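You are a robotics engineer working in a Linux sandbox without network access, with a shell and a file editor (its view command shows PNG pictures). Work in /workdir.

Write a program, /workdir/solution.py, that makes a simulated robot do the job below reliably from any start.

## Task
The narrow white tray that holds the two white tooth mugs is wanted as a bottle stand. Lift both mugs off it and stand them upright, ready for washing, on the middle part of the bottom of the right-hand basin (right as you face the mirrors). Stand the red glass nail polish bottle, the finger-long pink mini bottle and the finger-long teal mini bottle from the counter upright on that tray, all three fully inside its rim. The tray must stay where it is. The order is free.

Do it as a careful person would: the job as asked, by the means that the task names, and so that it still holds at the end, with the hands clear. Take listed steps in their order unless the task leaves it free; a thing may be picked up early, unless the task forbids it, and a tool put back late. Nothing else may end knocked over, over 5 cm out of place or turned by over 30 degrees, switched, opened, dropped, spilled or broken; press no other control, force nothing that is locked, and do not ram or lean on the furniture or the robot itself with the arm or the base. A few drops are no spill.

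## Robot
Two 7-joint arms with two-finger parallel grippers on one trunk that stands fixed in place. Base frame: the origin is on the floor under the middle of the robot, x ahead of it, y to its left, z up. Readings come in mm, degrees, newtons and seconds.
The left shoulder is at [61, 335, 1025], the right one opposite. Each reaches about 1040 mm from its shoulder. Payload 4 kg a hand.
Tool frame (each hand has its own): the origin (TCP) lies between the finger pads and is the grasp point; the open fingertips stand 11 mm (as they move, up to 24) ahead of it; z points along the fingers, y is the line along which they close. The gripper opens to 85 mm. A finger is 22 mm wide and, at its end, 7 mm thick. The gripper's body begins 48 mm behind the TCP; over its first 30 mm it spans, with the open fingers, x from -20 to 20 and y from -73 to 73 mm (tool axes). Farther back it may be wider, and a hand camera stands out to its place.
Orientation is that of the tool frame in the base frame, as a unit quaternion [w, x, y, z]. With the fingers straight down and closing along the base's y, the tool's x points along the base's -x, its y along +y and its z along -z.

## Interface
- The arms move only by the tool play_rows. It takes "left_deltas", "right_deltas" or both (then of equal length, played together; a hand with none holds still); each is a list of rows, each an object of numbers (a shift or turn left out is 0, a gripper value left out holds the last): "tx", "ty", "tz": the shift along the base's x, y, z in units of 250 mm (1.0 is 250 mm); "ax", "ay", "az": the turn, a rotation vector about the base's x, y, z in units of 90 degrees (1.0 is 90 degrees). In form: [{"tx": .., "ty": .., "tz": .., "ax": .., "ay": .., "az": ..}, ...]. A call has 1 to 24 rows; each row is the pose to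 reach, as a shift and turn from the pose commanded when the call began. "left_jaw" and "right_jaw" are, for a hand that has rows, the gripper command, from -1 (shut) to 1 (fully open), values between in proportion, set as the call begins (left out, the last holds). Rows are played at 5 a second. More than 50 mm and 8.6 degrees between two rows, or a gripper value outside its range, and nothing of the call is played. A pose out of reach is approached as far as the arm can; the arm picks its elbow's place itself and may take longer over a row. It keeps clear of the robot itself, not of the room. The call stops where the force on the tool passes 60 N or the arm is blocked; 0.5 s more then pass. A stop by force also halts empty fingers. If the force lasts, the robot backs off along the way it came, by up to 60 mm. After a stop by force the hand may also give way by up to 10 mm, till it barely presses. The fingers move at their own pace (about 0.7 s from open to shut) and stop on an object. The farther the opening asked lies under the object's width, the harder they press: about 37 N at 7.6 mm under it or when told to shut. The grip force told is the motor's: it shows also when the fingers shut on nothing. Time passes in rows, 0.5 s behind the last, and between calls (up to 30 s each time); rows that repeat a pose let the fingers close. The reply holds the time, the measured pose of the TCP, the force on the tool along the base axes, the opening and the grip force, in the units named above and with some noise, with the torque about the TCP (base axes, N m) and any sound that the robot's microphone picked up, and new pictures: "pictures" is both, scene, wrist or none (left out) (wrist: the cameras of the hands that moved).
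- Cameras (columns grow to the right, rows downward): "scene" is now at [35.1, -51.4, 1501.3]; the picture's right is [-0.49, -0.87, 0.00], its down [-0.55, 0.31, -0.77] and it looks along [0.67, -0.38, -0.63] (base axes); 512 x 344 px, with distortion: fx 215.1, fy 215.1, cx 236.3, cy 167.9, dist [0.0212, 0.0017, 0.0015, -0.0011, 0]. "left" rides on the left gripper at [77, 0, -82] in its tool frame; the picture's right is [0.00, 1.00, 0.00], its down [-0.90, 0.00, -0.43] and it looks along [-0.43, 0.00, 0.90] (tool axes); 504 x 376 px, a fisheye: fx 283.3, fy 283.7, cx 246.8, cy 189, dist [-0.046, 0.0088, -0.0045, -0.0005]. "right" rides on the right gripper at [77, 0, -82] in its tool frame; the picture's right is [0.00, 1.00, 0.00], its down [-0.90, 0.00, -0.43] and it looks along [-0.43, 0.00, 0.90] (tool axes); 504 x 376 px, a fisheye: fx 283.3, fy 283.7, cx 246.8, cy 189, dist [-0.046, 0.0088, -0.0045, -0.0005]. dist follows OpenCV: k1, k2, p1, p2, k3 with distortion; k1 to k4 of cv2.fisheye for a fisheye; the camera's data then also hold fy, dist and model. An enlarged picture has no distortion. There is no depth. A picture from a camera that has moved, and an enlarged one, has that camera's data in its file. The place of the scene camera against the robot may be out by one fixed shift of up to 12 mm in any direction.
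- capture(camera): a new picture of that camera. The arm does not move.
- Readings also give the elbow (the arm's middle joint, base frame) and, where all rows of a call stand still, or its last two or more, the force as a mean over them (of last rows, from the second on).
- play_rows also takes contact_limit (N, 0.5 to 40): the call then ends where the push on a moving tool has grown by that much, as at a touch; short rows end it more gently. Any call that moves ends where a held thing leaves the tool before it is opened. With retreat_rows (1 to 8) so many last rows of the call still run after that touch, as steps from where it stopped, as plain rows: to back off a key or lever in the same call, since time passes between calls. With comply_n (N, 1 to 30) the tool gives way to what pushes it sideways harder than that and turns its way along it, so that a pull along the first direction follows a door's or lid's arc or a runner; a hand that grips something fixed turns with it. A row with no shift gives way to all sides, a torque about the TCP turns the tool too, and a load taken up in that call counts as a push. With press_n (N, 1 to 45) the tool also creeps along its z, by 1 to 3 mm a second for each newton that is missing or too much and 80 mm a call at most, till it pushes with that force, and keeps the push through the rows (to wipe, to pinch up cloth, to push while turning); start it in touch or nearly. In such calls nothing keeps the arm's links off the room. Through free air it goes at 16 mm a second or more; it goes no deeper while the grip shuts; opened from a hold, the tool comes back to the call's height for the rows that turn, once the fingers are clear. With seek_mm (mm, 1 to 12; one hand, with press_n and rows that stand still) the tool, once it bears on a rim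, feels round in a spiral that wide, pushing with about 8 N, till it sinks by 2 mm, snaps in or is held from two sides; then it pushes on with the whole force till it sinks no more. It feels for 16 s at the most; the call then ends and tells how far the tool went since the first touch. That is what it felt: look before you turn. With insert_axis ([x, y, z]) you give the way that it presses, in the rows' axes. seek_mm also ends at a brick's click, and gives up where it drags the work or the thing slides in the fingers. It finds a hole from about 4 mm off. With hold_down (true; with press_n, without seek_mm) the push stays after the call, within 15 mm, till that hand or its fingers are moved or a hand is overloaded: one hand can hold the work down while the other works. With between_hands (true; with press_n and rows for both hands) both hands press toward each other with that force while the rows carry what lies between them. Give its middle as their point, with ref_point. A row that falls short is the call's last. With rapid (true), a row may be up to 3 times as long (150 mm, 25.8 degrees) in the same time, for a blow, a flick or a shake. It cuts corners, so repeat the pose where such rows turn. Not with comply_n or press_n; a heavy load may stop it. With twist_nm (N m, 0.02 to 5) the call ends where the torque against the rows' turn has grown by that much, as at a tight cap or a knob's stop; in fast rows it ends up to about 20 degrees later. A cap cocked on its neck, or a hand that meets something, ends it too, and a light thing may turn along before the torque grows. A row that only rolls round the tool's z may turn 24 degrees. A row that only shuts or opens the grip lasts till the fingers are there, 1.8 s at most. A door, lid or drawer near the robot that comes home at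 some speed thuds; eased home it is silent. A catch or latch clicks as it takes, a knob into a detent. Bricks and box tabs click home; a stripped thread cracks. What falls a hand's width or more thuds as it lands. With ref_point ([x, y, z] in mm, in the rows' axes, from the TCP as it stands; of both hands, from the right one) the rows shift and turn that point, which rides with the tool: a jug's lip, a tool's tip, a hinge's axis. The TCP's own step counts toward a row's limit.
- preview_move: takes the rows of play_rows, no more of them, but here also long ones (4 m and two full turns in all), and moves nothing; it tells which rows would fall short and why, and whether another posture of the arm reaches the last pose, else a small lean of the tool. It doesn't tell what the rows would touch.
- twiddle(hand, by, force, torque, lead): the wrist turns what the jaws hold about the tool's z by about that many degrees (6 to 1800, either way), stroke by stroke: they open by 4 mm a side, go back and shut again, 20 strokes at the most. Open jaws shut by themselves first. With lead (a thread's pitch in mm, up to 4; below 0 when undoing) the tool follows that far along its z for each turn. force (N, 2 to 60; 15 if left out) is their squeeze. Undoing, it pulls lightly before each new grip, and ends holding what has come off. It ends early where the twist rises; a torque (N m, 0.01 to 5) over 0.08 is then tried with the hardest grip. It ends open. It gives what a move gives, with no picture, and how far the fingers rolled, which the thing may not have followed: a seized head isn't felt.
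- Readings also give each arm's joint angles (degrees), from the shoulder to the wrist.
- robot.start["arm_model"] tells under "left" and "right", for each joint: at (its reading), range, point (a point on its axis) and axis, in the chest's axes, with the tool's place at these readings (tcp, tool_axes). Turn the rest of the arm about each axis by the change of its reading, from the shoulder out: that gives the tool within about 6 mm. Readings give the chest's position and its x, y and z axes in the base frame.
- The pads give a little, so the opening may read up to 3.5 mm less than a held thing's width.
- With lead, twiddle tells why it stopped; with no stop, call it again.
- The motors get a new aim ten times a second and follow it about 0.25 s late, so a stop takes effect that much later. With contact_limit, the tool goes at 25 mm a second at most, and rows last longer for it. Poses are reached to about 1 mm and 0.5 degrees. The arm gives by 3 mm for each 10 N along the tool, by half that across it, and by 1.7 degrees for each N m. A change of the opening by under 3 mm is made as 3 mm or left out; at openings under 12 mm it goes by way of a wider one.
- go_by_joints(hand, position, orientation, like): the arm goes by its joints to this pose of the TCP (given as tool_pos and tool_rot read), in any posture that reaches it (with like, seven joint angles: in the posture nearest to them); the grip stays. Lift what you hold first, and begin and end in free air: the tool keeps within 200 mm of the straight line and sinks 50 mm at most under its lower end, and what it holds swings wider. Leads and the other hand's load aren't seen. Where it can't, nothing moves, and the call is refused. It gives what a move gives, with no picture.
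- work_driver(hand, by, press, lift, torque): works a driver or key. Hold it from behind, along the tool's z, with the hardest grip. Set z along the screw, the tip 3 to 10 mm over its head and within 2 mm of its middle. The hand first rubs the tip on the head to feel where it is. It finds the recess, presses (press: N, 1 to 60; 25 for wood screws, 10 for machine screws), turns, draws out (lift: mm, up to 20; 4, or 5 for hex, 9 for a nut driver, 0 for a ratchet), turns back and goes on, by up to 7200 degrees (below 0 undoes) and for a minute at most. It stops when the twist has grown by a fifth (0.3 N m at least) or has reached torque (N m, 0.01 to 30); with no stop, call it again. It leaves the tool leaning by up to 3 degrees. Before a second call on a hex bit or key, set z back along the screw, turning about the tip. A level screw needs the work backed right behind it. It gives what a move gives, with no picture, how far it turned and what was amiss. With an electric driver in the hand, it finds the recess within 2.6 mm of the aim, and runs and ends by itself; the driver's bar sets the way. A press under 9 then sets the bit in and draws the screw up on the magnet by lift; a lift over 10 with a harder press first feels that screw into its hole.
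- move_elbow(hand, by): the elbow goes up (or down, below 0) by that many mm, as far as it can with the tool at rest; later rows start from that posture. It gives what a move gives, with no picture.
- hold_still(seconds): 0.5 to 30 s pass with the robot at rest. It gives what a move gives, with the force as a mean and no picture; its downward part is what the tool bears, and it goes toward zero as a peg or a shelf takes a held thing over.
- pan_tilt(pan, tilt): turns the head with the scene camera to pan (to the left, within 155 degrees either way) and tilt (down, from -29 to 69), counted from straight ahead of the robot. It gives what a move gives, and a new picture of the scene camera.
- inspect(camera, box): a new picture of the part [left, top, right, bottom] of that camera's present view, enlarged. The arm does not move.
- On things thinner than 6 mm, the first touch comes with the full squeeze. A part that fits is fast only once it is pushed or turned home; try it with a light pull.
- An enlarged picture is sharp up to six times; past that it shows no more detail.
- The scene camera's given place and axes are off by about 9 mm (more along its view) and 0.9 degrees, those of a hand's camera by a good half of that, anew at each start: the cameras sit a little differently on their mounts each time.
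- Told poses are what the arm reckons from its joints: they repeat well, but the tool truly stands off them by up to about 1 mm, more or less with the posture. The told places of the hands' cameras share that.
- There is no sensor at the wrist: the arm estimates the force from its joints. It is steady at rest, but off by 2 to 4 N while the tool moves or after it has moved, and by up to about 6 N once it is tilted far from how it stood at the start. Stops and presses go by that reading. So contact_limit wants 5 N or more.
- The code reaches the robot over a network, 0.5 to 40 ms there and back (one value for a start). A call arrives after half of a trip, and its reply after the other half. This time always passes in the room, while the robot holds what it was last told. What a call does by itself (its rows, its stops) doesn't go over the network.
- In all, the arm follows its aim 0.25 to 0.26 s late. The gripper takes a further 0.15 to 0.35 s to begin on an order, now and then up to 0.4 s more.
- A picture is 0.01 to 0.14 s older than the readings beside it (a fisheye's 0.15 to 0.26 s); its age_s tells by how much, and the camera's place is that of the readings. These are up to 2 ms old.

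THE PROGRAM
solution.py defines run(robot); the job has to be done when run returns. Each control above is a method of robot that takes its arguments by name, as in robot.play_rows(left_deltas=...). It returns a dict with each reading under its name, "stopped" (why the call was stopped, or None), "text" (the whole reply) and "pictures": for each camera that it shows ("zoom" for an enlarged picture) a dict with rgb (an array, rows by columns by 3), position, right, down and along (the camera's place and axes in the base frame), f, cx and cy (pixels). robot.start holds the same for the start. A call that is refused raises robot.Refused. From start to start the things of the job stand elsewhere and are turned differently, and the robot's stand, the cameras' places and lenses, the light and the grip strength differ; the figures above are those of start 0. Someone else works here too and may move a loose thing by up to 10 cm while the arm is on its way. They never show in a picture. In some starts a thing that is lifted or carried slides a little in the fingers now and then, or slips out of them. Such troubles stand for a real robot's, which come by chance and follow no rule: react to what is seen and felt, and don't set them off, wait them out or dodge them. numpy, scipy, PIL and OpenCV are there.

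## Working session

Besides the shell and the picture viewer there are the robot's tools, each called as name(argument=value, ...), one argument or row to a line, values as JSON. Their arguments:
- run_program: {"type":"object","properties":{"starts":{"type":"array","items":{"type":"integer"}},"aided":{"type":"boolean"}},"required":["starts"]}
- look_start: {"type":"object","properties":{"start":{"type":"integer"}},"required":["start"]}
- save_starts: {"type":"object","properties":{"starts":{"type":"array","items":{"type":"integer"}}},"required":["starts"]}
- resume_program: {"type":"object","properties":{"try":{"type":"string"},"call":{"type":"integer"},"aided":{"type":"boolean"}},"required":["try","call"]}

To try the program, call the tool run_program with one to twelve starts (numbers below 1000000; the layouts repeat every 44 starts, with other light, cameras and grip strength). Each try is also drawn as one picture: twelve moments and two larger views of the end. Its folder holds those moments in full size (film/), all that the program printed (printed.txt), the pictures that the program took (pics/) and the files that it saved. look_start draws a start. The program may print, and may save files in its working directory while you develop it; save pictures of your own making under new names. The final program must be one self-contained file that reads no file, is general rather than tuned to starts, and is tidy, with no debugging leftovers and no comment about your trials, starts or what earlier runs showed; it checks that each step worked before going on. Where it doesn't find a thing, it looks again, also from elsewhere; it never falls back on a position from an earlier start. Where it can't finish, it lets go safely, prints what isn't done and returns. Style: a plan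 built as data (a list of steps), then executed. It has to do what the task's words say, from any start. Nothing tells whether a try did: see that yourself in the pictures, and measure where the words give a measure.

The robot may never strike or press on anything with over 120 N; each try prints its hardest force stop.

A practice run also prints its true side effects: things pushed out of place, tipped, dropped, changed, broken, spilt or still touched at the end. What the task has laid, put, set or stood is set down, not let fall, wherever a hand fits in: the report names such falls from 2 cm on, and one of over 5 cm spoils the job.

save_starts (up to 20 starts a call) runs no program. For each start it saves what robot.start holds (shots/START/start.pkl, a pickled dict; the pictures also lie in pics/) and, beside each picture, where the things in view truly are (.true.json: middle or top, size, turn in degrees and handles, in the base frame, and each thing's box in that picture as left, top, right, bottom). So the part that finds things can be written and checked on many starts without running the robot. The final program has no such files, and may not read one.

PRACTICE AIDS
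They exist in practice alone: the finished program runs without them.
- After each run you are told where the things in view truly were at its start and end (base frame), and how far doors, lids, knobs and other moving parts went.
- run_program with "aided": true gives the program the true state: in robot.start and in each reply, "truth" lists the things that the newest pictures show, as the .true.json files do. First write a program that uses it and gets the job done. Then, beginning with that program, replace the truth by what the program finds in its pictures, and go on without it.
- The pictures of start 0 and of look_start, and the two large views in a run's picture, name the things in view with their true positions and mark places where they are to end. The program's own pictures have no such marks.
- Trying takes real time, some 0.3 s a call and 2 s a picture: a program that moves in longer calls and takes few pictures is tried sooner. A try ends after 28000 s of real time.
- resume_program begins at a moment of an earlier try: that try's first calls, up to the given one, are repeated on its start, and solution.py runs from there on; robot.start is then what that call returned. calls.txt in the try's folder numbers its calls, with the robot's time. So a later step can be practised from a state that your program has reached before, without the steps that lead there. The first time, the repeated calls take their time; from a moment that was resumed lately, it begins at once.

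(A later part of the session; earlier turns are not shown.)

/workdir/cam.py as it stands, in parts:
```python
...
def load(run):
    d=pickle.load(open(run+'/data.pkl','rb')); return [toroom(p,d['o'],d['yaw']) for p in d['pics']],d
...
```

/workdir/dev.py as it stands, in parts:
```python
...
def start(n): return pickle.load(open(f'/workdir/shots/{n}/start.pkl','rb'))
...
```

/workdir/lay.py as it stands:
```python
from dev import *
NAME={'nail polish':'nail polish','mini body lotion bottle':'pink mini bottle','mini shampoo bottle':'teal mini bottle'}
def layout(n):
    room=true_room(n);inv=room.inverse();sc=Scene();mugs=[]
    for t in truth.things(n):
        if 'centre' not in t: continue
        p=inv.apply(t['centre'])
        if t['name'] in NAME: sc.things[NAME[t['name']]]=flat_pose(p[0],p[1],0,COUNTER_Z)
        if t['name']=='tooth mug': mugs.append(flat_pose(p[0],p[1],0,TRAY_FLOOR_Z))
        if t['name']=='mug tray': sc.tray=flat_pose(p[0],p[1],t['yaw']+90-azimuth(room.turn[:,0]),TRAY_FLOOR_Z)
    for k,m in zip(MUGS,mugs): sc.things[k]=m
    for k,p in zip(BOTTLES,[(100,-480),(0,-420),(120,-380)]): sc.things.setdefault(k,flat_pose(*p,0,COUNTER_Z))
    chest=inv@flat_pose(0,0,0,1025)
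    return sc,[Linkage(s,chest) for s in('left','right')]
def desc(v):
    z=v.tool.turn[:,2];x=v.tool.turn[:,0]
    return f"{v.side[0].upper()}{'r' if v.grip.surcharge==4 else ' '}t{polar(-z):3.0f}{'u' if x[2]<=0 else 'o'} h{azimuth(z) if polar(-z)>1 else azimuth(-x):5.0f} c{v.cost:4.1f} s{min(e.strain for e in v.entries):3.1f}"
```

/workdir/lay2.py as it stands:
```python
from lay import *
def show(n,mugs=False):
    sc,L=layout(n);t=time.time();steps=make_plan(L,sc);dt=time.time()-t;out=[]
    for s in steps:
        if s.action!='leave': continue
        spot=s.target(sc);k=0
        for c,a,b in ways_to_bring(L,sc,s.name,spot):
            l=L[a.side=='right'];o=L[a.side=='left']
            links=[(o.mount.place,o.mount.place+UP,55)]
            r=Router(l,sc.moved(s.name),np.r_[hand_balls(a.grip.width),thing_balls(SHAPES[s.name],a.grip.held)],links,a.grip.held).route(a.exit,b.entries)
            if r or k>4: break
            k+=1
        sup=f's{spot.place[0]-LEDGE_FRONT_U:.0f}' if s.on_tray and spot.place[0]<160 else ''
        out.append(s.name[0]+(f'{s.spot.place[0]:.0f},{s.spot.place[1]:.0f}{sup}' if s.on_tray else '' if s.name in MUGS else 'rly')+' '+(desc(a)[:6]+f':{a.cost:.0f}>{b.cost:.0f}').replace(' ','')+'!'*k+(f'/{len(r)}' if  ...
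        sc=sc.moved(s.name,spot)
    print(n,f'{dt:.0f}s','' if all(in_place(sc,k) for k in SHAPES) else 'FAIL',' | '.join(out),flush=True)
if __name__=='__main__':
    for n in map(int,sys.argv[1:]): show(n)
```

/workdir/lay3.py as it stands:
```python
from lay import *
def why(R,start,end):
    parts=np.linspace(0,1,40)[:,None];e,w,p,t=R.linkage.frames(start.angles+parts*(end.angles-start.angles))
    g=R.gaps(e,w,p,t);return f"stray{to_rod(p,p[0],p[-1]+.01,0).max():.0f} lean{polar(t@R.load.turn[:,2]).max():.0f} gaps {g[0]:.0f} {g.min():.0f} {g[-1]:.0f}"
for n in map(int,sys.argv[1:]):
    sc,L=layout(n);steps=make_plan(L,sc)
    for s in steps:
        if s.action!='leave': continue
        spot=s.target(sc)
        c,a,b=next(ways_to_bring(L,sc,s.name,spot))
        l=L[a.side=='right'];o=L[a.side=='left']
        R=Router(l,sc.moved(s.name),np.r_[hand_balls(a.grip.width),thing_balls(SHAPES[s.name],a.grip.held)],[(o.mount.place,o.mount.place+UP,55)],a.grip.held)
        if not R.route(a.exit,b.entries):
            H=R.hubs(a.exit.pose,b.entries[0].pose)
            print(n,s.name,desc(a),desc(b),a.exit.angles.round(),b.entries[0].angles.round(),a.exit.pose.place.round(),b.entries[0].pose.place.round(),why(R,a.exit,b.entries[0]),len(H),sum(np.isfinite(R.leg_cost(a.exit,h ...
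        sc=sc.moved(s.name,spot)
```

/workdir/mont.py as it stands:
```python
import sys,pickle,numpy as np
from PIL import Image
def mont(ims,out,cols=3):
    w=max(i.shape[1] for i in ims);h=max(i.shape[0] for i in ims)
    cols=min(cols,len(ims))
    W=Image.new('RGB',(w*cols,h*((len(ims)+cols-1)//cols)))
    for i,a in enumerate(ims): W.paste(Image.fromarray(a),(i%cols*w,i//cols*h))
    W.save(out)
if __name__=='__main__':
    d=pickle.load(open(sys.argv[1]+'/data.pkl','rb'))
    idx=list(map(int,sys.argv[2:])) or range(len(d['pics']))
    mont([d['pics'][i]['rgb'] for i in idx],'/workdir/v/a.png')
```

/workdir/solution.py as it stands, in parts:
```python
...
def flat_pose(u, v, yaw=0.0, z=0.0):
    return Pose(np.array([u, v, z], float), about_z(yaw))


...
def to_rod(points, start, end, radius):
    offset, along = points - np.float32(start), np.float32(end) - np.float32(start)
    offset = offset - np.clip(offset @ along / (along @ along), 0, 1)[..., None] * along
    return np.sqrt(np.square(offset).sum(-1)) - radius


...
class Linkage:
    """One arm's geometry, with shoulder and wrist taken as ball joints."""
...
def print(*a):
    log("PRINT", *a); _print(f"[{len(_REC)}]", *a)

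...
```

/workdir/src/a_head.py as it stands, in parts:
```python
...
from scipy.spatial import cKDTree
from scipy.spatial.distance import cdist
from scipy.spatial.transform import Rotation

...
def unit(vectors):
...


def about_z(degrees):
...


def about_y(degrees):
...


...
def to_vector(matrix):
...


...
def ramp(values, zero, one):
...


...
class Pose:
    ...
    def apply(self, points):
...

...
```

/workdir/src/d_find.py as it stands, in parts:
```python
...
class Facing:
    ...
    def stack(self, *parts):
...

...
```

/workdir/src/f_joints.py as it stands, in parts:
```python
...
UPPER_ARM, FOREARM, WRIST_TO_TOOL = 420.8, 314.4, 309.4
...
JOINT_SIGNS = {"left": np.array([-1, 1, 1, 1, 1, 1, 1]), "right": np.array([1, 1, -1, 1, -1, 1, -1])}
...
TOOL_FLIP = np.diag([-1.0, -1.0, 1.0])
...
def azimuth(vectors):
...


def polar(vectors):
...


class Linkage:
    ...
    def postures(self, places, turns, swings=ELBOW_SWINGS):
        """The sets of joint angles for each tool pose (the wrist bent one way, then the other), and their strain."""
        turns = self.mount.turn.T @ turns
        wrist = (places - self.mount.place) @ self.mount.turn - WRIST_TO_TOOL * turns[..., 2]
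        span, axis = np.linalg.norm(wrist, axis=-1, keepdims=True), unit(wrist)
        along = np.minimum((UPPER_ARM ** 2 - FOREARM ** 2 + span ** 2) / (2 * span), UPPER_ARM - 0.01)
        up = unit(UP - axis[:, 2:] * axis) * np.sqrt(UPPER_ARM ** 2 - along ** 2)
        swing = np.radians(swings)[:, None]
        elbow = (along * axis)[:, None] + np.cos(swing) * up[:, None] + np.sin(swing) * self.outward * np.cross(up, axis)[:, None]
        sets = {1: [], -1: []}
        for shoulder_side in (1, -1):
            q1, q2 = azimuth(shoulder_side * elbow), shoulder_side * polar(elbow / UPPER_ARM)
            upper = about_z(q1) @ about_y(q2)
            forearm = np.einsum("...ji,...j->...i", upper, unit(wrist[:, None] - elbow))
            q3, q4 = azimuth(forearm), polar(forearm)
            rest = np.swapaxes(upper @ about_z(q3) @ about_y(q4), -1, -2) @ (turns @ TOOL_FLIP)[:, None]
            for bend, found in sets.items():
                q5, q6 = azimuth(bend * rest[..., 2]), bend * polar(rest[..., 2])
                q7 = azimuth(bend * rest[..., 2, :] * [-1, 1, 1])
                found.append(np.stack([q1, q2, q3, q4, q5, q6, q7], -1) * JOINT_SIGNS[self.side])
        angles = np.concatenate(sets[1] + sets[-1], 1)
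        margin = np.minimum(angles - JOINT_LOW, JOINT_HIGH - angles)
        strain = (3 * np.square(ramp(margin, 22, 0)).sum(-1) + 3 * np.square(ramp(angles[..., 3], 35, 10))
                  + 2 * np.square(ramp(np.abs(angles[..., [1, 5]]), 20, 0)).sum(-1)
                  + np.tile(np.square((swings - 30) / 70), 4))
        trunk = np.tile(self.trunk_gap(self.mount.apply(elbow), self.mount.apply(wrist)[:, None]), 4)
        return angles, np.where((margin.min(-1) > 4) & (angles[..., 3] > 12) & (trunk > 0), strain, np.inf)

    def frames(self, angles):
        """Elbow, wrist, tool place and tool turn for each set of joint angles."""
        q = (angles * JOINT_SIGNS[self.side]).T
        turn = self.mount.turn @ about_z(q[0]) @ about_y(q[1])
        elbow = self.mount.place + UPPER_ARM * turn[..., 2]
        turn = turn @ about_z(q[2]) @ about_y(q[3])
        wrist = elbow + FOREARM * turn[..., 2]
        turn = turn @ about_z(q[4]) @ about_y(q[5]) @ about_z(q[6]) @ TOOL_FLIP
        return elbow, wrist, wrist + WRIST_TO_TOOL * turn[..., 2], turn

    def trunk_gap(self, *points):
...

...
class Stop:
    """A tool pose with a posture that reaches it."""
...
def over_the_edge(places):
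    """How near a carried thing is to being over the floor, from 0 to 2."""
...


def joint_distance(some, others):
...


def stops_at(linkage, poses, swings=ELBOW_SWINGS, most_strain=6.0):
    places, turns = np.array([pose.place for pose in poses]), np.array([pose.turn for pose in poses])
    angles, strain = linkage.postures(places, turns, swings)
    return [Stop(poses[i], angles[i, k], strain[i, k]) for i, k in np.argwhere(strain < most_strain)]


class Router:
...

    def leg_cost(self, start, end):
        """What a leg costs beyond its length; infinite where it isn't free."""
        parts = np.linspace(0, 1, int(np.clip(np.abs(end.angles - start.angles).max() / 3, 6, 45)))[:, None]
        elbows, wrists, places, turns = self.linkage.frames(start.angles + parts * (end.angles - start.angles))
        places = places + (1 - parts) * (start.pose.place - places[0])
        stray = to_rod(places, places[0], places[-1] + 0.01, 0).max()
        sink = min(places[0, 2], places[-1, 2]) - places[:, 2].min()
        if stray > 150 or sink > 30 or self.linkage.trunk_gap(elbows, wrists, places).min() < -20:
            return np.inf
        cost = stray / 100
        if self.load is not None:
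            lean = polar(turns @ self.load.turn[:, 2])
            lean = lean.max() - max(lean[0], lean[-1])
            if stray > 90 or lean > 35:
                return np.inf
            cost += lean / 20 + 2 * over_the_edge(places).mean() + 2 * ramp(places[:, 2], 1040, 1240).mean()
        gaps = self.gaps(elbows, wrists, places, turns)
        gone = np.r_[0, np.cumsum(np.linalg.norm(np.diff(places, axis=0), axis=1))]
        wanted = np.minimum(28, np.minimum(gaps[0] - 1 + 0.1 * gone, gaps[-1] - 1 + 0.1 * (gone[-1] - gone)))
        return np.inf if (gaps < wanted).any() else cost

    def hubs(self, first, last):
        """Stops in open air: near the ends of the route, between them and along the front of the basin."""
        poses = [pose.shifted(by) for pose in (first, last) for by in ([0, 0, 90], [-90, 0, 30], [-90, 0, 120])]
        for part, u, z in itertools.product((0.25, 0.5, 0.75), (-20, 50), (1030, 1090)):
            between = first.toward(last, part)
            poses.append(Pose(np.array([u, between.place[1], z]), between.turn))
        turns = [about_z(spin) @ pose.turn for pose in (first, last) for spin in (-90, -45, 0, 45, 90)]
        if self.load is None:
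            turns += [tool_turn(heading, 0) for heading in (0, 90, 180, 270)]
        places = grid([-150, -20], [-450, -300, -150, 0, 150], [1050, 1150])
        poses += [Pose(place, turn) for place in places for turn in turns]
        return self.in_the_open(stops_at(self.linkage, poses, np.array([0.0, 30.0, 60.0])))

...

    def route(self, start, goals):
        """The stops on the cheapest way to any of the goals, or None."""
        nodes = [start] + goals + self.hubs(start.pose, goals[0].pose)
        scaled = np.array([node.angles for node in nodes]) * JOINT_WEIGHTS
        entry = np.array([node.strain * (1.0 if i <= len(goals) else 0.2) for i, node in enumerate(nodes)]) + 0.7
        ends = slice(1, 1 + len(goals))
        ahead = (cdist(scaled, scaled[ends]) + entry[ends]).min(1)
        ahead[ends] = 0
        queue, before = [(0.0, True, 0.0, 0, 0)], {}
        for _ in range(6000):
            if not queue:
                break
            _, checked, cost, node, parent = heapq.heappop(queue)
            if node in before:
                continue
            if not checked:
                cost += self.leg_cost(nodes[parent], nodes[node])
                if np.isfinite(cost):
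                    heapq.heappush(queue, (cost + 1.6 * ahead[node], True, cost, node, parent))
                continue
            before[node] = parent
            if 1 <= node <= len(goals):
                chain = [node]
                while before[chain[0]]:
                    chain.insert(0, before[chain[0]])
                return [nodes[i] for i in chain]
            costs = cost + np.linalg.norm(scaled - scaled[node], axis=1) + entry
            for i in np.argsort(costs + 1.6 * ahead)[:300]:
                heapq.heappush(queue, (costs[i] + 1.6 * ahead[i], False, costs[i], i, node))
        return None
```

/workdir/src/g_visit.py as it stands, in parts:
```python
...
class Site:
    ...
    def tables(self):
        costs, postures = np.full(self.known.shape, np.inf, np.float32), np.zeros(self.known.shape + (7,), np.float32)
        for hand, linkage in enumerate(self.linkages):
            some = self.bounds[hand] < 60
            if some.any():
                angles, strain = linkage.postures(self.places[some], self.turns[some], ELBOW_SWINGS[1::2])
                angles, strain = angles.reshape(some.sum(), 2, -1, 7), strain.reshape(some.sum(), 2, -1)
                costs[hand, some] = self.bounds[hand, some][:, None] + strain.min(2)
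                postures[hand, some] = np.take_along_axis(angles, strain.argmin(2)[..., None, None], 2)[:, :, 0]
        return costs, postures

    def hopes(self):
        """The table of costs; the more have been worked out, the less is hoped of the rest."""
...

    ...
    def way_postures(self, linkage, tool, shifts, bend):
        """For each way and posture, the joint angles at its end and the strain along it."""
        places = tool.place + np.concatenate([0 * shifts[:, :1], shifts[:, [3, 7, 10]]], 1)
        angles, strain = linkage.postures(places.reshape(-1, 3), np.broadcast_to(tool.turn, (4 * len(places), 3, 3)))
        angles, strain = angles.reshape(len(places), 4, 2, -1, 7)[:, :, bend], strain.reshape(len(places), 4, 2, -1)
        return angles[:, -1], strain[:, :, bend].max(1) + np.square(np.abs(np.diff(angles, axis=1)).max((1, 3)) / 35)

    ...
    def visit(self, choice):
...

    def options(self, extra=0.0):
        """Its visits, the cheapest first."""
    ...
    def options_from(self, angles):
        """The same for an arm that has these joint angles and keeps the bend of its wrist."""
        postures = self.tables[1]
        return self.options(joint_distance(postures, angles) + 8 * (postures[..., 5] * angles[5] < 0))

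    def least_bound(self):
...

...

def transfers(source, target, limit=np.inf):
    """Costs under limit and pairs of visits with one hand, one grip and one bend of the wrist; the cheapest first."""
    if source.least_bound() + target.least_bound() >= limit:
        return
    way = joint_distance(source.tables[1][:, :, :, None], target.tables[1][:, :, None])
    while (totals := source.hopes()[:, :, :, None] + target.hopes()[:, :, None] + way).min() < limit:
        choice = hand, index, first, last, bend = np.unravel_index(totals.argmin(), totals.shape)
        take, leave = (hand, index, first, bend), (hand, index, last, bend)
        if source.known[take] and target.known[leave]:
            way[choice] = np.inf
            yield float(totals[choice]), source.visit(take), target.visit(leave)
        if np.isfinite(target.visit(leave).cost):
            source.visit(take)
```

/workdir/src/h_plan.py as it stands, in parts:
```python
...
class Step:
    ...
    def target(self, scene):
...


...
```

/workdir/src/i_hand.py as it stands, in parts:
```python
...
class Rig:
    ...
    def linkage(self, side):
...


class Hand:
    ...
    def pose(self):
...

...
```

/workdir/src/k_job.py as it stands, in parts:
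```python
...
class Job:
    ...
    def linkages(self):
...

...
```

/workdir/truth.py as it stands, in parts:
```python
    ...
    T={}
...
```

```bash
cd /workdir && python - <<'EOF'
p='src/f_joints.py';s=open(p).read()
old=s[s.index("        sets = {1: [], -1: []}\n"):s.index("        margin = np.minimum(angles")]
new='''        q1, q2 = azimuth(elbow), polar(elbow / UPPER_ARM)
        upper = about_z(q1) @ about_y(q2)
        forearm = np.einsum("...ji,...j->...i", upper, unit(wrist[:, None] - elbow))
        q3, q4 = azimuth(forearm), polar(forearm)
        rest = np.swapaxes(upper @ about_z(q3) @ about_y(q4), -1, -2) @ (turns @ TOOL_FLIP)[:, None]
        sets = [(q1, q2, q3, q4, azimuth(bend * rest[..., 2]), bend * polar(rest[..., 2]),
                 azimuth(bend * rest[..., 2, :] * [-1, 1, 1])) for bend in (1, -1)]
        angles = np.stack([np.stack(each, -1) for each in sets], 1) * JOINT_SIGNS[self.side]
'''
s=s.replace(old,new)
s=s.replace('''                  + np.tile(np.square((swings - 30) / 70), 4))
        trunk = np.tile(self.trunk_gap(self.mount.apply(elbow), self.mount.apply(wrist)[:, None]), 4)''','''                  + np.square((swings - 30) / 70))
        trunk = self.trunk_gap(self.mount.apply(elbow), self.mount.apply(wrist)[:, None])[:, None]''')
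s=s.replace('"""The sets of joint angles for each tool pose (the wrist bent one way, then the other), and their strain."""','"""Joint angles and their strain for each tool pose, bend of the wrist and swing of the elbow."""')
s=s.replace("return [Stop(poses[i], angles[i, k], strain[i, k]) for i, k in np.argwhere(strain < most_strain)]","return [Stop(poses[at[0]], angles[at], strain[at]) for at in zip(*np.nonzero(strain < most_strain))]")
s=s.replace("        q = (angles * JOINT_SIGNS[self.side]).T\n","        q = np.moveaxis(angles * JOINT_SIGNS[self.side], -1, 0)\n")
old=s[s.index("    def leg_cost("):s.index("    def hubs(")]
new='''    def leg_costs(self, start, ends):
        """What the legs from one set of joint angles to many cost; infinite where the tool would swing too wide."""
        elbows, wrists, places, turns = self.linkage.frames(np.linspace(start, ends, 7))
        offsets, along = places - places[0], unit(places[-1] - places[0])
        ahead = np.clip((offsets * along).sum(-1), 0, np.linalg.norm(offsets[-1], axis=-1))
        stray = np.linalg.norm(offsets - ahead[..., None] * along, axis=-1).max(0)
        sink = places[[0, -1], :, 2].min(0) - places[..., 2].min(0)
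        fine = (stray < 150) & (sink < 30) & (self.linkage.trunk_gap(elbows, wrists, places).min(0) > -20)
        costs = joint_distance(start, ends) + stray / 100
        if self.load is not None:
            lean = polar(turns @ self.load.turn[:, 2])
            lean = lean.max(0) - lean[[0, -1]].max(0)
            fine &= (stray < 90) & (lean < 30)
            costs += lean / 20 + over_the_edge(places).mean(0) + 2 * ramp(places[..., 2], 1040, 1240).mean(0)
        return np.where(fine, costs, np.inf)

    def is_free(self, start, end):
        """Whether a leg keeps well clear of everything; near its ends it need only be as clear as they are."""
        parts = np.linspace(0, 1, int(np.clip(np.abs(end.angles - start.angles).max() / 3, 6, 45)))[:, None]
        elbows, wrists, places, turns = self.linkage.frames(start.angles + parts * (end.angles - start.angles))
        places = places + (1 - parts) * (start.pose.place - places[0])
        gaps = self.gaps(elbows, wrists, places, turns)
        gone = np.r_[0, np.cumsum(np.linalg.norm(np.diff(places, axis=0), axis=1))]
        return (gaps >= np.minimum(28, np.minimum(gaps[0] + 0.1 * gone, gaps[-1] + 0.1 * (gone[-1] - gone)) - 1)).all()

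'''
s=s.replace(old,new)
old=s[s.index("    def route("):]
new='''    def route(self, start, goals):
        """The stops on the cheapest way to any of the goals, or None."""
        nodes = [start] + goals + self.hubs(start.pose, goals[0].pose)
        angles, ends = np.array([node.angles for node in nodes]), slice(1, 1 + len(goals))
        entry = np.array([node.strain * (1.0 if i <= len(goals) else 0.2) for i, node in enumerate(nodes)]) + 0.7
        ahead = 1.6 * (joint_distance(angles[:, None], angles[ends]) + entry[ends]).min(1)
        ahead[ends] = 0
        queue, before = [(0.0, 0.0, 0, 0)], {}
        for _ in range(4000):
            if not queue or len(before) > 250:
                break
            _, cost, node, parent = heapq.heappop(queue)
            if node in before or (node and not self.is_free(nodes[parent], nodes[node])):
                continue
            before[node] = parent
            if 1 <= node <= len(goals):
                chain = [node]
                while before[chain[0]]:
                    chain.insert(0, before[chain[0]])
                return [nodes[i] for i in chain]
            costs = cost + self.leg_costs(angles[node], angles) + entry
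            for i in np.flatnonzero(np.isfinite(costs)):
                heapq.heappush(queue, (costs[i] + ahead[i], costs[i], i, node))
        return None


'''
s=s.replace(old,new)
open(p,'w').write(s)
p='src/g_visit.py';s=open(p).read()
s=s.replace('''                angles, strain = angles.reshape(some.sum(), 2, -1, 7), strain.reshape(some.sum(), 2, -1)
''','')
s=s.replace('''        angles, strain = angles.reshape(len(places), 4, 2, -1, 7)[:, :, bend], strain.reshape(len(places), 4, 2, -1)
        return angles[:, -1], strain[:, :, bend].max(1) + np.square''','''        angles, strain = angles[:, bend].reshape(len(places), 4, -1, 7), strain[:, bend].reshape(len(places), 4, -1)
        return angles[:, -1], strain.max(1) + np.square''')
open(p,'w').write(s)
p='src/a_head.py';s=open(p).read()
s=s.replace("from scipy.spatial.distance import cdist\n","")
open(p,'w').write(s)
EOF
export OMP_NUM_THREADS=1 OPENBLAS_NUM_THREADS=1; (python lay2.py $(seq 0 2 43) > v/l1.txt 2>&1 &  python lay2.py $(seq 1 2 43) > v/l2.txt 2>&1; wait); sort -n v/l1.txt v/l2.txt | grep -E '!|NOROUTE|FAIL|Error|/[4-9]'
```

```text
2 8s  s Rrt36:5>3/2 | f Lt54:5>5/2 | n47,-9 Rt46:9>8!!/2 | p0,0 Rt46:2>4/2 | t-47,9 Rt30:0>4/2
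5 9s  s Lrt36:6>3/2 | f Lt46:3>5!!!/2 | prly Rt15:4>0/2 | p47,-9 Lt54:1>7!/2 | t-47,-9 Rt54:1>2/2 | n0,9 Lt62:2>11/2
8 12s  f Rt30:6>1/2 | s Rrt36:8>5!!/2 | p-47,9 Rt38:7>9/2 | n0,-9 Rt38:1>4/2 | t47,9 Rt30:0>9/2
10 10s  f Lrt27:6>3/2 | s Lt46:8>5!/2 | prly Rt15:1>0/2 | p-47,-9 Lt46:2>7/1 | n0,9 Rt54:1>10/2 | trly Rt15:6>0/2 | t47,-9 Rt46:1>3/1
13 24s  f Rrt36:11>2/3 | s Rt46:9>5/2 | p-47,9 Rt46:4>13/4 | t0,-9 Rt54:1>12/2 | n47,9 Rt54:3>11/3
14 9s  s Lrt36:7>2/2 | f Lt54:4>5!/2 | p47,-9 Rt46:1>5/3 | t-47,-9 Rt46:1>3/3 | n0,9 Rt38:8>12/3
18 8s FAIL f Lrt27:6>3/2 | s Lrt27:4>3/2 | p-47,9 Lt38:1>2/2 | n0,-9 Lt46:1>7/2
20 10s  s Lt38:8>1/2 | f Lrt27:8>3!/2 | n47,-9 Rt54:1>9/2 | p0,9 Rt54:2>15!/2 | t-47,-9s22 Lt54:5>3/2
21 8s  f Lt30:4>1/2 | s Lt38:3>5/2 | n-47,-9 Rt46:1>3!/2 | p0,0 Rt54:2>4/2 | trly Rt15:14>1/2 | t47,9s25 Lt30:1>2/1
22 9s  s Lt30:10>1/2 | f Rt46:3>7!!!!!/2 | p0,9 Rt54:2>6/2 | n47,-9 Rt46:1>7/2 | t-47,-9 Rt46:1>9/3
25 13s  s Rrt36:6>2/2 | f Lt54:8>5/2 | n0,-9 Rt46:1>5/2 | p47,9 Rt62:3>15!!!!/2 | t-47,9 Rt46:1>3/2
26 12s  f Lrt36:7>2/2 | s Lt54:9>5!/2 | n0,9 Rt54:2>6/2 | p-47,-9 Rt54:1>18/3 | t47,-9 Rt46:1>7/2
29 8s  s Rrt27:5>2/2 | f Rt38:3>6!/2 | n47,9 Rt46:1>4/2 | p0,-9 Rt46:1>8/2 | t-47,9 Rt30:0>4/2
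30 14s  s Lt38:10>1/2 | f Rt46:3>8!!!/2 | n47,9 Rt46:1>5/2 | p0,0 Rt54:3>17/3 | trly Rt15:0>0/2 | t-47,-9 Lt46:2>5/1
31 13s  f Rrt36:7>2/2 | s Lt54:9>5!/1 | p0,9 Rt54:1>5/3 | n47,-9 Rt46:1>8/2 | t-47,-9 Rt54:2>19/3
36 9s  s Lrt27:5>3/2 | f Lt46:3>5!!!!/2 | n47,9 Lt46:2>5/2 | p0,-9 Rt54:1>10/2 | t-47,9 Rt38:1>6/2
39 8s  s Lrt36:6>2/2 | f Lt54:3>7!!!!!NOROUTE | p47,9 Rt46:2>4/3 | n0,-9 Rt46:1>7/2 | t-47,9 Rt38:1>6/2
42 7s  f Rrt36:7>2/2 | s Lt54:3>5!!!!!NOROUTE | prly Rt0:1>0/2 | p47,9 Rt46:1>3/2 | t-47,9 Rt62:2>2/2 | n0,-9 Rt46:1>11/2
43 10s  s Lt38:3>1/2 | f Lrt36:8>4!/3 | p47,9 Rt46:6>10/2 | n0,-9 Rt46:2>5/2 | t-47,9s13 Rt46:1>2/2
```

```bash
cd /workdir && sed -i 's/sum(np.isfinite(R.leg_cost(a.exit,h)) for h in H),sum(np.isfinite(R.leg_cost(h,b.entries\[0\])) for h in H))/*[(np.isfinite(c:=R.leg_costs(e.angles,np.array([h.angles for h in H]))).sum(),sum(R.is_free(e,h) for h,k in zip(H,c) if k<99)) for e in (a.exit,b.entries[0])])/' lay3.py; export OMP_NUM_THREADS=1 OPENBLAS_NUM_THREADS=1; (python lay3.py 2 5 22 25 > v/l1.txt 2>&1 &  python lay3.py 8 20 39 42 > v/l2.txt 2>&1; wait); cat v/l1.txt v/l2.txt | sed 's/np.int64//g'
```

```text
2 nail polish R t 46u h   60 c 9.2 s0.1 R t 46u h    9 c 6.8 s0.9 [-62.  45. -42.  77. -19.  67. -83.] [ 37.  46.  26.  50.  -9.  42. 167.] [ -73. -326.  996.] [ 158.  148. 1091.] stray124 lean70 gaps 31 -17 39 897 ((246), (123)) ((51), (29))
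5 first mug L t 46u h   30 c 2.7 s0.3 L t 46u h -100 c 4.6 s0.0 [ 21.  53. -35.  37.  71.  80. 107.] [ 24.  55.  24.  46. -65.  87. -82.] [ 141.  130. 1090.] [ -18.  -52. 1009.] stray122 lean48 gaps 45 13 45 519 ((129), (70)) ((85), (67))
5 pink mini bottle L t 46u h -110 c 1.9 s0.2 L t 46u h   25 c 5.7 s0.2 [ -2.  61. -33.  35. -17.  92. -87.] [ 36.  48.  25.  44.  18.  60. 126.] [ -10.   65. 1012.] [ 149.  147. 1093.] stray97 lean57 gaps 34 9 39 528 ((114), (106)) ((58), (34))
22 first mug L t 46u h   20 c 4.0 s0.2 L t 46u h -100 c 4.6 s0.0 [ 29.  51. -37.  53.  74.  77.  93.] [ 37.  57.  23.  41. -65.  78. -94.] [ 104.  145. 1041.] [ -18.  -52. 1009.] stray148 lean48 gaps 45 25 45 445 ((120), (99)) ((72), (52))
25 pink mini bottle R t 62u h   50 c 2.1 s0.1 R t 62u h    5 c14.6 s0.2 [-78.  48. -41.  86. -35.  67. -66.] [62. 42. 30. 83. 65. 20. 82.] [ -78. -395.  998.] [  93.  236. 1044.] stray199 lean68 gaps 45 -65 45 855 ((234), (191)) ((74), (43))
8 second mug L t 46u h   20 c 7.1 s0.2 L t 46u h -100 c 4.6 s0.0 [ 28.  51. -37.  53.  74.  76.  94.] [ 37.  57.  23.  41. -65.  78. -94.] [ 112.  154. 1041.] [ -18.  -52. 1009.] stray148 lean48 gaps 45 25 45 445 ((119), (98)) ((72), (52))
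20 first mug L t 54u h   30 c 4.6 s0.0 L t 54u h -100 c 5.4 s0.0 [ 10.  44. -42.  69.  84.  74.  85.] [ 23.  48.  26.  69. -73.  88. -64.] [ 148.  135. 1076.] [ -18.  -52. 1009.] stray214 lean39 gaps 45 -17 44 621 ((170), (68)) ((104), (67))
20 pink mini bottle R t 54u h   90 c 2.0 s0.3 R t 54u h   33 c13.4 s1.5 [-32.  63. -33.  39. -23.  95. -78.] [ 46.  47.   0.  59.  28.  23. 147.] [  70. -378.  998.] [  82.  210. 1044.] stray132 lean75 gaps 45 -48 45 831 ((225), (181)) ((75), (62))
39 first mug L t 54u h   30 c 2.8 s0.1 L t 54u h -100 c 5.4 s0.0 [ 35.  56. -34.  36.  82.  87.  95.] [ 36.  57.  23.  48. -75.  76. -85.] [ 132.  165. 1094.] [ -18.  -52. 1009.] stray164 lean54 gaps 32 -1 44 459 ((118), (81)) ((69), (47))
42 second mug L t 46u h   30 c 2.5 s0.2 L t 46u h -100 c 4.6 s0.0 [ 36.  55. -35.  43.  74.  88.  90.] [ 37.  57.  23.  41. -65.  78. -94.] [  84.  137. 1041.] [ -18.  -52. 1009.] stray142 lean46 gaps 45 12 45 433 ((116), (100)) ((64), (47))
```

```bash
cd /workdir && cat src/[a-i]_*.py > solution.py && cat >> solution.py <<'EOF'

def run(robot):
    np.set_printoptions(precision=0, suppress=True)
    L = Linkage("right", flat_pose(0, 0, 0, 1025))
    q = np.array(robot.start["right_joint angles"])
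    print(q, robot.start["right_gripper_width"])
    def to(b):
        nonlocal q
        b = np.array(b, float)
        e, w, p, t = L.frames(np.linspace(q, b, 30))
        info = f"{q.round()} -> {b.round()} stray {to_rod(p, p[0], p[-1] + .01, 0).max():.0f} z {p[:,2].min():.0f} tilt {polar(-t[...,2]).max():.0f}"
        try:
            r = robot.go_by_joints(hand="right", position=p[-1].tolist(), like=b.tolist(), orientation=np.roll(Rotation.from_matrix(t[-1]).as_quat(), 1).tolist())
            q = np.array(r["right_joint angles"]); print(info, "ok", r["clock"], (q - b).round(), r["right_gripper_width"], r["stopped"])
        except robot.Refused as x:
            print(info, "REFUSED", x)
    r = robot.play_rows(right_deltas=[{"tz": .1 * i} for i in range(1, 6)])
    q = np.array(r["right_joint angles"]); q0 = q.copy()
    for d in (40, 90, 150, 220):
        to(q0 + [0, 0, 0, 0, 0, 0, -np.sign(q0[6]) * d]); to(q0)
    to([36, 23, 1, 98, 62, 45, -102]); to([-27, 45, -43, 85, 153, -42, -95])
    to([13, 34, -33, 89, 84, 44, -92]); to([11, 22, 0, 104, 133, -36, -95])
    to([-16, 44, -41, 71, -1, 62, 50]); to([7, 35, -34, 89, -79, -33, -99])
EOF
grep -n "" runs/012_start0/calls.txt | sed -n 165,170p | cut -c1-150
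```

```text
165:165 336.1 s hold_still
166:166 336.1 s inspect
167:167 341.9 s go_by_joints
168:168 345.5 s go_by_joints
169:169 346.5 s hold_still
170:170 346.6 s inspect
```

resume_program(
  try="012_start0",
  call=167,
)

```text
start 0: the program ran to its end; ended at 376 s after 15 calls; force stops 0; side effects: travel bottle tipped; travel bottle tipped; travel bottle is still touched; travel bottle was dropped, not set down; picture: runs/013_start0/film.png
truly, at the start (base frame, mm): tooth mug middle [835.0, -82.0, 967.0], turned 118.0 degrees; far basin top [662.0, -165.0, 827.0], turned -180.0 degrees; tooth mug middle [894.0, -51.0, 967.0], turned 118.0 degrees; nail polish middle [799.0, -535.0, 848.0], turned 161.0 degrees; mug tray middle [865.0, -66.0, 931.0], turned 118.0 degrees; mini body lotion bottle middle [679.0, -569.0, 859.0], turned 87.0 degrees; mini shampoo bottle middle [590.0, -561.0, 859.0], turned -130.0 degrees
truly, at the end (base frame, mm): tooth mug middle [704.0, -282.0, 864.0], turned 170.0 degrees; far basin top [662.0, -165.0, 827.0], turned -180.0 degrees; tooth mug middle [645.0, -226.0, 864.0], turned 28.0 degrees; nail polish middle [799.0, -535.0, 848.0], turned 161.0 degrees; mug tray middle [865.0, -66.0, 931.0], turned 118.0 degrees; mini body lotion bottle middle [681.0, -88.0, 841.0], turned -2.0 degrees; mug tray top [865.0, -66.0, 929.0], turned 118.0 degrees; mini shampoo bottle middle [639.0, -125.0, 972.0], turned 17.0 degrees; far basin pop-up plug middle [700.0, -165.0, 843.0], slid to -9.0 (shut -9.0, open 3.0); far tap lever middle [851.0, -170.0, 1051.0], turned to -0.0 degrees (shut 0.0, open 25.0); cleaning rag middle [652.0, 180.0, 825.0], its own corners [[740.0, 202.0, 816.0], [582.0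, 198.0, 816.0], [584.0, 147.0, 816.0], [734.0, 161.0, 816.0]], 53% lying open; squeegee middle [903.0, -371.0, 1016.0], turned -172.0 degrees; hand towel middle [909.0, 109.0, 1220.0], its own corners [[940.0, 150.0, 982.0], [888.0, 9.0, 996.0], [947.0, 194.0, 1235.0], [811.0, 143.0, 1239.0]], 8% lying open
truly, parts that move: far tap lever turns from 0 (shut) to 25 (open) degrees: -0 at the start, -0 to -0 on the way, -0 at the end; far basin pop-up plug slides from -9 (shut) to 3 (open) mm: -9 at the start, -9 to -9 on the way, -9 at the end; hair dryer button slides from 0 (shut) to 2 (open) mm: -0 at the start, -0 to -0 on the way, -0 at the end; mirror door turns from 0 (shut) to 100 (open) degrees: 0 at the start, 0 to 0 on the way, 0 at the end
[ -67.   53.  -73.   75.   11.   59. -118.] 29.1
[ -63.   46.  -75.   57.    8.   76. -123.] -> [-63.  46. -75.  57.   8.  76. -83.] stray 0 z 1166 tilt 46 ok 345.4 [ 2.  0.  4. -1. -2. -1.  2.] 29.1 None
[-61.  47. -71.  56.   6.  76. -81.] -> [ -63.   46.  -75.   57.    8.   76. -123.] stray 0 z 1158 tilt 46 ok 348.2 [ 2. -1.  6. -1. -4. -1.  3.] 29.1 None
[ -60.   46.  -69.   56.    4.   76. -120.] -> [-63.  46. -75.  57.   8.  76. -33.] stray 0 z 1157 tilt 46 ok 353.4 [ 2.  0.  4. -2. -2. -0.  2.] 29.1 None
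[-61.  47. -71.  56.   6.  76. -31.] -> [ -63.   46.  -75.   57.    8.   76. -123.] stray 0 z 1157 tilt 46 ok 358.6 [ 2. -0.  5. -1. -3. -0.  3.] 28.8 None
[ -61.   46.  -70.   56.    5.   76. -120.] -> [-63.  46. -75.  57.   8.  76.  27.] stray 0 z 1157 tilt 46 REFUSED it found no way there; nothing moved
[ -61.   46.  -70.   56.    5.   76. -120.] -> [ -63.   46.  -75.   57.    8.   76. -123.] stray 0 z 1157 tilt 46 ok 359.3 [ 2. -0.  5. -1. -3. -0.  3.] 28.8 None
[ -61.   46.  -70.   56.    5.   76. -120.] -> [-63.  46. -75.  57.   8.  76.  97.] stray 0 z 1157 tilt 46 REFUSED it found no way there; nothing moved
[ -61.   46.  -70.   56.    5.   76. -120.] -> [ -63.   46.  -75.   57.    8.   76. -123.] stray 0 z 1157 tilt 46 ok 360.1 [ 2. -0.  5. -1. -3. -0.  3.] 28.8 None
[ -61.   46.  -70.   56.    5.   76. -120.] -> [  36.   23.    1.   98.   62.   45. -102.] stray 102 z 992 tilt 50 ok 365.2 [ 0. -0.  0.  0. -0. -0.  0.] 29.1 None
[  36.   23.    1.   98.   62.   45. -102.] -> [-27.  45. -43.  85. 153. -42. -95.] stray 129 z 983 tilt 57 REFUSED it found no way there; nothing moved
[  36.   23.    1.   98.   62.   45. -102.] -> [ 13.  34. -33.  89.  84.  44. -92.] stray 9 z 1040 tilt 53 ok 367.4 [ 0.  1.  0. -1. -0.  0.  0.] 29.1 None
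[ 13.  35. -33.  88.  84.  44. -92.] -> [ 11.  22.   0. 104. 133. -36. -95.] stray 37 z 983 tilt 59 REFUSED it found no way there; nothing moved
[ 13.  35. -33.  88.  84.  44. -92.] -> [-16.  44. -41.  71.  -1.  62.  50.] stray 56 z 941 tilt 53 ok 376.4 [ 1.  1.  0. -1.  0. -0.  0.] 29.1 None
[-15.  45. -40.  70.  -1.  62.  50.] -> [  7.  35. -34.  89. -79. -33. -99.] stray 95 z 971 tilt 67 REFUSED it found no way there; nothing moved
```

```bash
cd /workdir && cat > t9.py <<'EOF'
from dev import *
L=Linkage("right",flat_pose(0,0,0,1025))
def f(a,b,tag):
    e,w,p,t=L.frames(np.linspace(a,b,40));lean=polar(t@t[0][2]);rot=[np.linalg.norm(to_vector(x@t[0].T)) for x in t]
    print(tag,f'lean max {lean.max():.0f} end {lean[-1]:.0f} rot max {max(rot):.0f} end {rot[-1]:.0f} dq',np.abs(np.subtract(a,b)).round().astype(int))
q=[-61,46,-70,56,5,76,-120]
f(q,[-63,46,-75,57,8,76,-33],'ok');f(q,[-63,46,-75,57,8,76,27],'REF');f(q,[36,23,1,98,62,45,-102],'ok')
f([36,23,1,98,62,45,-102],[-27,45,-43,85,153,-42,-95],'REF');f([13,35,-33,88,84,44,-92],[11,22,0,104,133,-36,-95],'REF');f([13,35,-33,88,84,44,-92],[-16,44,-41,71,-1,62,50],'ok')
f([-15,45,-40,70,-1,62,50],[7,35,-34,89,-79,-33,-99],'REF');f([44,44,0,72,46,88,-128],[-9,14,0,113,107,-21,-94],'REF')
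st,rec=pickle.load(open('runs/012_start0/rec.pkl','rb'));last=dict(st)
for i,(n,k,r) in enumerate(rec):
    if n=='go_by_joints' and not isinstance(r,str) and k['hand']=='right' and last['right_gripper_force']>10: f(last['right_joint angles'],k['like'],f'{i+1} ok')
    if not isinstance(r,str): last.update(r)
EOF
python t9.py
```

```text
ok lean max 61 end 61 rot max 90 end 90 dq [ 2  0  5  1  3  0 87]
REF lean max 87 end 87 rot max 150 end 150 dq [  2   0   5   1   3   0 147]
ok lean max 95 end 95 rot max 129 end 129 dq [97 23 71 42 57 31 18]
REF lean max 7 end 2 rot max 93 end 93 dq [63 22 44 13 91 87  7]
REF lean max 16 end 16 rot max 63 end 63 dq [ 2 13 33 16 49 80  3]
ok lean max 38 end 27 rot max 73 end 73 dq [ 29   9   8  17  85  18 142]
REF lean max 90 end 90 rot max 179 end 147 dq [ 22  10   6  19  78  95 149]
REF lean max 9 end 1 rot max 85 end 85 dq [ 53  30   0  41  61 109  34]
30 ok lean max 4 end 0 rot max 45 end 45 dq [24  1 13 10 11 35 50]
31 ok lean max 2 end 1 rot max 5 end 5 dq [21 16 12  8 11  4 19]
93 ok lean max 4 end 0 rot max 4 end 0 dq [44 40 11 44  5 48 64]
94 ok lean max 8 end 3 rot max 52 end 52 dq [23  8 21  0 64  9 95]
113 ok lean max 4 end 0 rot max 45 end 45 dq [38  4 25 16 13 47 35]
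114 ok lean max 3 end 3 rot max 33 end 33 dq [ 5 15 10 21 12 19 11]
125 ok lean max 1 end 0 rot max 45 end 45 dq [11 35 14 59 26 50  6]
127 ok lean max 2 end 2 rot max 45 end 45 dq [ 9 22  1 25 17 43 26]
134 ok lean max 78 end 78 rot max 179 end 125 dq [ 51  30  47   0  14  12 268]
169 ok lean max 1 end 0 rot max 1 end 0 dq [21  7  0 12  2  0 15]
170 ok lean max 3 end 0 rot max 10 end 10 dq [39 12  8 28 13 40 38]
223 ok lean max 3 end 0 rot max 3 end 0 dq [29 30 11  5  8 21 51]
224 ok lean max 4 end 4 rot max 14 end 14 dq [35 27 17 24 31 12 29]
252 ok lean max 56 end 56 rot max 127 end 127 dq [12 26  6  5 31 18 90]
355 ok lean max 65 end 65 rot max 145 end 145 dq [ 47  13  64  19  12  34 128]
```

```bash
cd /workdir && python - <<'EOF'
s=open('solution.py').read()
s=s[:s.index("    for d in (40, 90")]+'''    for d in (90, 150, 220, 150, 40, 150, 90, 0):
        to(q0 + [0, 0, 0, 0, 0, 0, d])
    a, b = np.array([13, 24, -33, 88, 84, 44, -92]), np.array([11, 12, 0, 104, 133, -36, -95])
    for f in (0, .4, .7, 1, 0):
        to(a + f * (b - a))
'''
open('solution.py','w').write(s)
EOF
```

```text
(no output)
```

resume_program(
  try="012_start0",
  call=167,
)

```text
start 0: the program ran to its end; ended at 382 s after 14 calls; force stops 0; side effects: travel bottle tipped; travel bottle is still touched; travel bottle was dropped, not set down; picture: runs/014_start0/film.png
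truly, at the start (base frame, mm): tooth mug middle [835.0, -82.0, 967.0], turned 118.0 degrees; far basin top [662.0, -165.0, 827.0], turned -180.0 degrees; tooth mug middle [894.0, -51.0, 967.0], turned 118.0 degrees; nail polish middle [799.0, -535.0, 848.0], turned 161.0 degrees; mug tray middle [865.0, -66.0, 931.0], turned 118.0 degrees; mini body lotion bottle middle [679.0, -569.0, 859.0], turned 87.0 degrees; mini shampoo bottle middle [590.0, -561.0, 859.0], turned -130.0 degrees
truly, at the end (base frame, mm): tooth mug middle [704.0, -282.0, 864.0], turned 170.0 degrees; far basin top [662.0, -165.0, 827.0], turned -180.0 degrees; tooth mug middle [645.0, -226.0, 864.0], turned 28.0 degrees; nail polish middle [799.0, -535.0, 848.0], turned 161.0 degrees; mug tray middle [865.0, -66.0, 931.0], turned 118.0 degrees; mini body lotion bottle middle [681.0, -88.0, 841.0], turned -2.0 degrees; mug tray top [865.0, -66.0, 929.0], turned 118.0 degrees; mini shampoo bottle middle [646.0, -469.0, 1157.0], turned -130.0 degrees; squeegee middle [903.0, -371.0, 1016.0], turned -172.0 degrees; far tap lever middle [851.0, -170.0, 1051.0], turned to -0.0 degrees (shut 0.0, open 25.0); far basin pop-up plug middle [700.0, -165.0, 843.0], slid to -9.0 (shut -9.0, open 3.0)
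truly, parts that move: far tap lever turns from 0 (shut) to 25 (open) degrees: -0 at the start, -0 to -0 on the way, -0 at the end; far basin pop-up plug slides from -9 (shut) to 3 (open) mm: -9 at the start, -9 to -9 on the way, -9 at the end
[ -67.   53.  -73.   75.   11.   59. -118.] 28.8
[ -63.   46.  -75.   57.    8.   76. -123.] -> [-63.  46. -75.  57.   8.  76. -33.] stray 0 z 1166 tilt 46 ok 348.1 [ 2.  0.  4. -2. -2.  0.  2.] 28.8 None
[-61.  47. -71.  56.   6.  76. -31.] -> [-63.  46. -75.  57.   8.  76.  27.] stray 0 z 1158 tilt 46 ok 351.8 [ 2.  1.  2. -2. -0.  0.  1.] 28.8 None
[-61.  47. -73.  56.   8.  76.  28.] -> [-63.  46. -75.  57.   8.  76.  97.] stray 0 z 1158 tilt 46 ok 356.0 [ 2.  1.  1. -1.  1. -0.  0.] 28.8 None
[-61.  48. -74.  56.   8.  76.  97.] -> [-63.  46. -75.  57.   8.  76.  27.] stray 0 z 1158 tilt 46 ok 360.2 [ 2.  0.  4. -1. -2. -0.  2.] 28.8 None
[-61.  47. -71.  56.   6.  76.  29.] -> [-63.  46. -75.  57.   8.  76. -83.] stray 0 z 1158 tilt 46 ok 366.4 [ 2.  0.  5. -1. -3. -0.  3.] 28.8 None
[-61.  46. -70.  56.   5.  76. -80.] -> [-63.  46. -75.  57.   8.  76.  27.] stray 0 z 1158 tilt 46 ok 372.6 [ 2.  0.  3. -2. -1. -0.  1.] 28.8 None
[-61.  47. -72.  56.   6.  76.  28.] -> [-63.  46. -75.  57.   8.  76. -33.] stray 0 z 1158 tilt 46 ok 376.3 [ 2.  0.  4. -2. -2.  0.  2.] 28.8 None
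[-61.  47. -71.  55.   6.  76. -31.] -> [ -63.   46.  -75.   57.    8.   76. -123.] stray 0 z 1158 tilt 46 ok 381.5 [ 2. -0.  5. -2. -3.  0.  3.] 28.8 None
[ -60.   46.  -70.   56.    4.   76. -120.] -> [ 13.  24. -33.  88.  84.  44. -92.] stray 102 z 1070 tilt 64 REFUSED it found no way there; nothing moved
[ -60.   46.  -70.   56.    4.   76. -120.] -> [ 12.  19. -20.  94. 104.  12. -93.] stray 120 z 1085 tilt 70 REFUSED it found no way there; nothing moved
[ -60.   46.  -70.   56.    4.   76. -120.] -> [ 12.  16. -10.  99. 118. -12. -94.] stray 159 z 1093 tilt 69 REFUSED it found no way there; nothing moved
[ -60.   46.  -70.   56.    4.   76. -120.] -> [ 11.  12.   0. 104. 133. -36. -95.] stray 208 z 1078 tilt 71 REFUSED it found no way there; nothing moved
[ -60.   46.  -70.   56.    4.   76. -120.] -> [ 13.  24. -33.  88.  84.  44. -92.] stray 102 z 1070 tilt 64 REFUSED it found no way there; nothing moved
```

```bash
cd /workdir && python - <<'EOF'
p='src/g_visit.py';s=open(p).read()
old=s[s.index("def transfers("):]
new='''def carrying_costs(source, target):
    """For each pair of visits, the joints' way from one to the other and how far the thing leans halfway."""
    starts, ends = np.broadcast_arrays(source.tables[1][:, :, :, None], target.tables[1][:, :, None])
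    costs = np.full(starts.shape[:-1], np.inf, np.float32)
    axes, lean = np.array([grip.held.turn[:, 2] for grip in source.grips]), polar(source.pose.turn[:, 2])
    for hand, linkage in enumerate(source.linkages):
        some = np.isfinite(source.tables[0][hand, :, :, None] + target.tables[0][hand, :, None])
        start, end = starts[hand][some], ends[hand][some]
        halfway = np.einsum("nij,nj->ni", linkage.frames((start + end) / 2)[3], axes[some.nonzero()[0]])
        costs[hand][some] = joint_distance(start, end) + np.maximum(polar(halfway) - lean - 15, 0) / 8
    return costs


def transfers(source, target, limit=np.inf):
    """Costs under limit and pairs of visits with one hand, one grip and one bend of the wrist; the cheapest first."""
    if source.least_bound() + target.least_bound() >= limit:
        return
    way = carrying_costs(source, target)
    while (totals := source.hopes()[:, :, :, None] + target.hopes()[:, :, None] + way).min() < limit:
        choice = hand, index, first, last, bend = np.unravel_index(totals.argmin(), totals.shape)
        take, leave = (hand, index, first, bend), (hand, index, last, bend)
        if source.known[take] and target.known[leave]:
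            way[choice] = np.inf
            yield float(totals[choice]), source.visit(take), target.visit(leave)
        if np.isfinite(target.visit(leave).cost):
            source.visit(take)


'''
s=s.replace(old,new)
s=s.replace('''        postures = self.tables[1]
        return self.options(joint_distance(postures, angles) + 8 * (postures[..., 5] * angles[5] < 0))
''','''        postures, axis = self.tables[1], self.grips[0].held.turn[:, 2]
        halfway = self.linkages[0].frames((postures + angles) / 2)[3] @ axis
        return self.options(joint_distance(postures, angles) + np.maximum(polar(halfway) - 15, 0) / 8
                            + 12 * (postures[..., 5] * angles[5] < 0))
''').replace('"""The same for an arm that has these joint angles and keeps the bend of its wrist."""','"""The same for one arm with one grip that comes from these joint angles."""')
open(p,'w').write(s)
p='src/f_joints.py';s=open(p).read()
s=s.replace('''            fine &= (stray < 90) & (lean < 30)
            costs += lean / 20 + over''','''            fine &= stray < 100
            costs += lean / 20 + 4 * (start[5] * ends[:, 5] < 0) + over''').replace("over_the_edge(places).mean(0) + 2 * ramp(places[..., 2], 1040, 1240).mean(0)","over_the_edge(places).mean(0)\n            costs += 2 * ramp(places[..., 2], 1040, 1240).mean(0)")
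open(p,'w').write(s)
EOF
export OMP_NUM_THREADS=1 OPENBLAS_NUM_THREADS=1; (python lay2.py $(seq 0 2 43) > v/l1.txt 2>&1 &  python lay2.py $(seq 1 2 43) > v/l2.txt 2>&1; wait); sort -n v/l1.txt v/l2.txt | grep -E '!|NOROUTE|FAIL|Error|/[4-9]'; cut -d' ' -f2 v/l1.txt | tr '\n' ' '
```

```text
13 18s  f Rrt36:11>2/3 | s Rt46:9>5/2 | p-47,9 Rt46:4>13/4 | t0,-9 Rt54:1>12/2 | n47,9 Rt54:3>11/3
18 6s FAIL f Lrt27:6>3/2 | s Lrt27:4>3/2 | p-47,9 Lt38:1>2/2 | n0,-9 Lt46:1>7/2
12s 7s 9s 7s 9s 8s 8s 7s 10s 6s 7s 7s 8s 10s 12s 11s 10s 6s 7s 8s 12s 6s 
```

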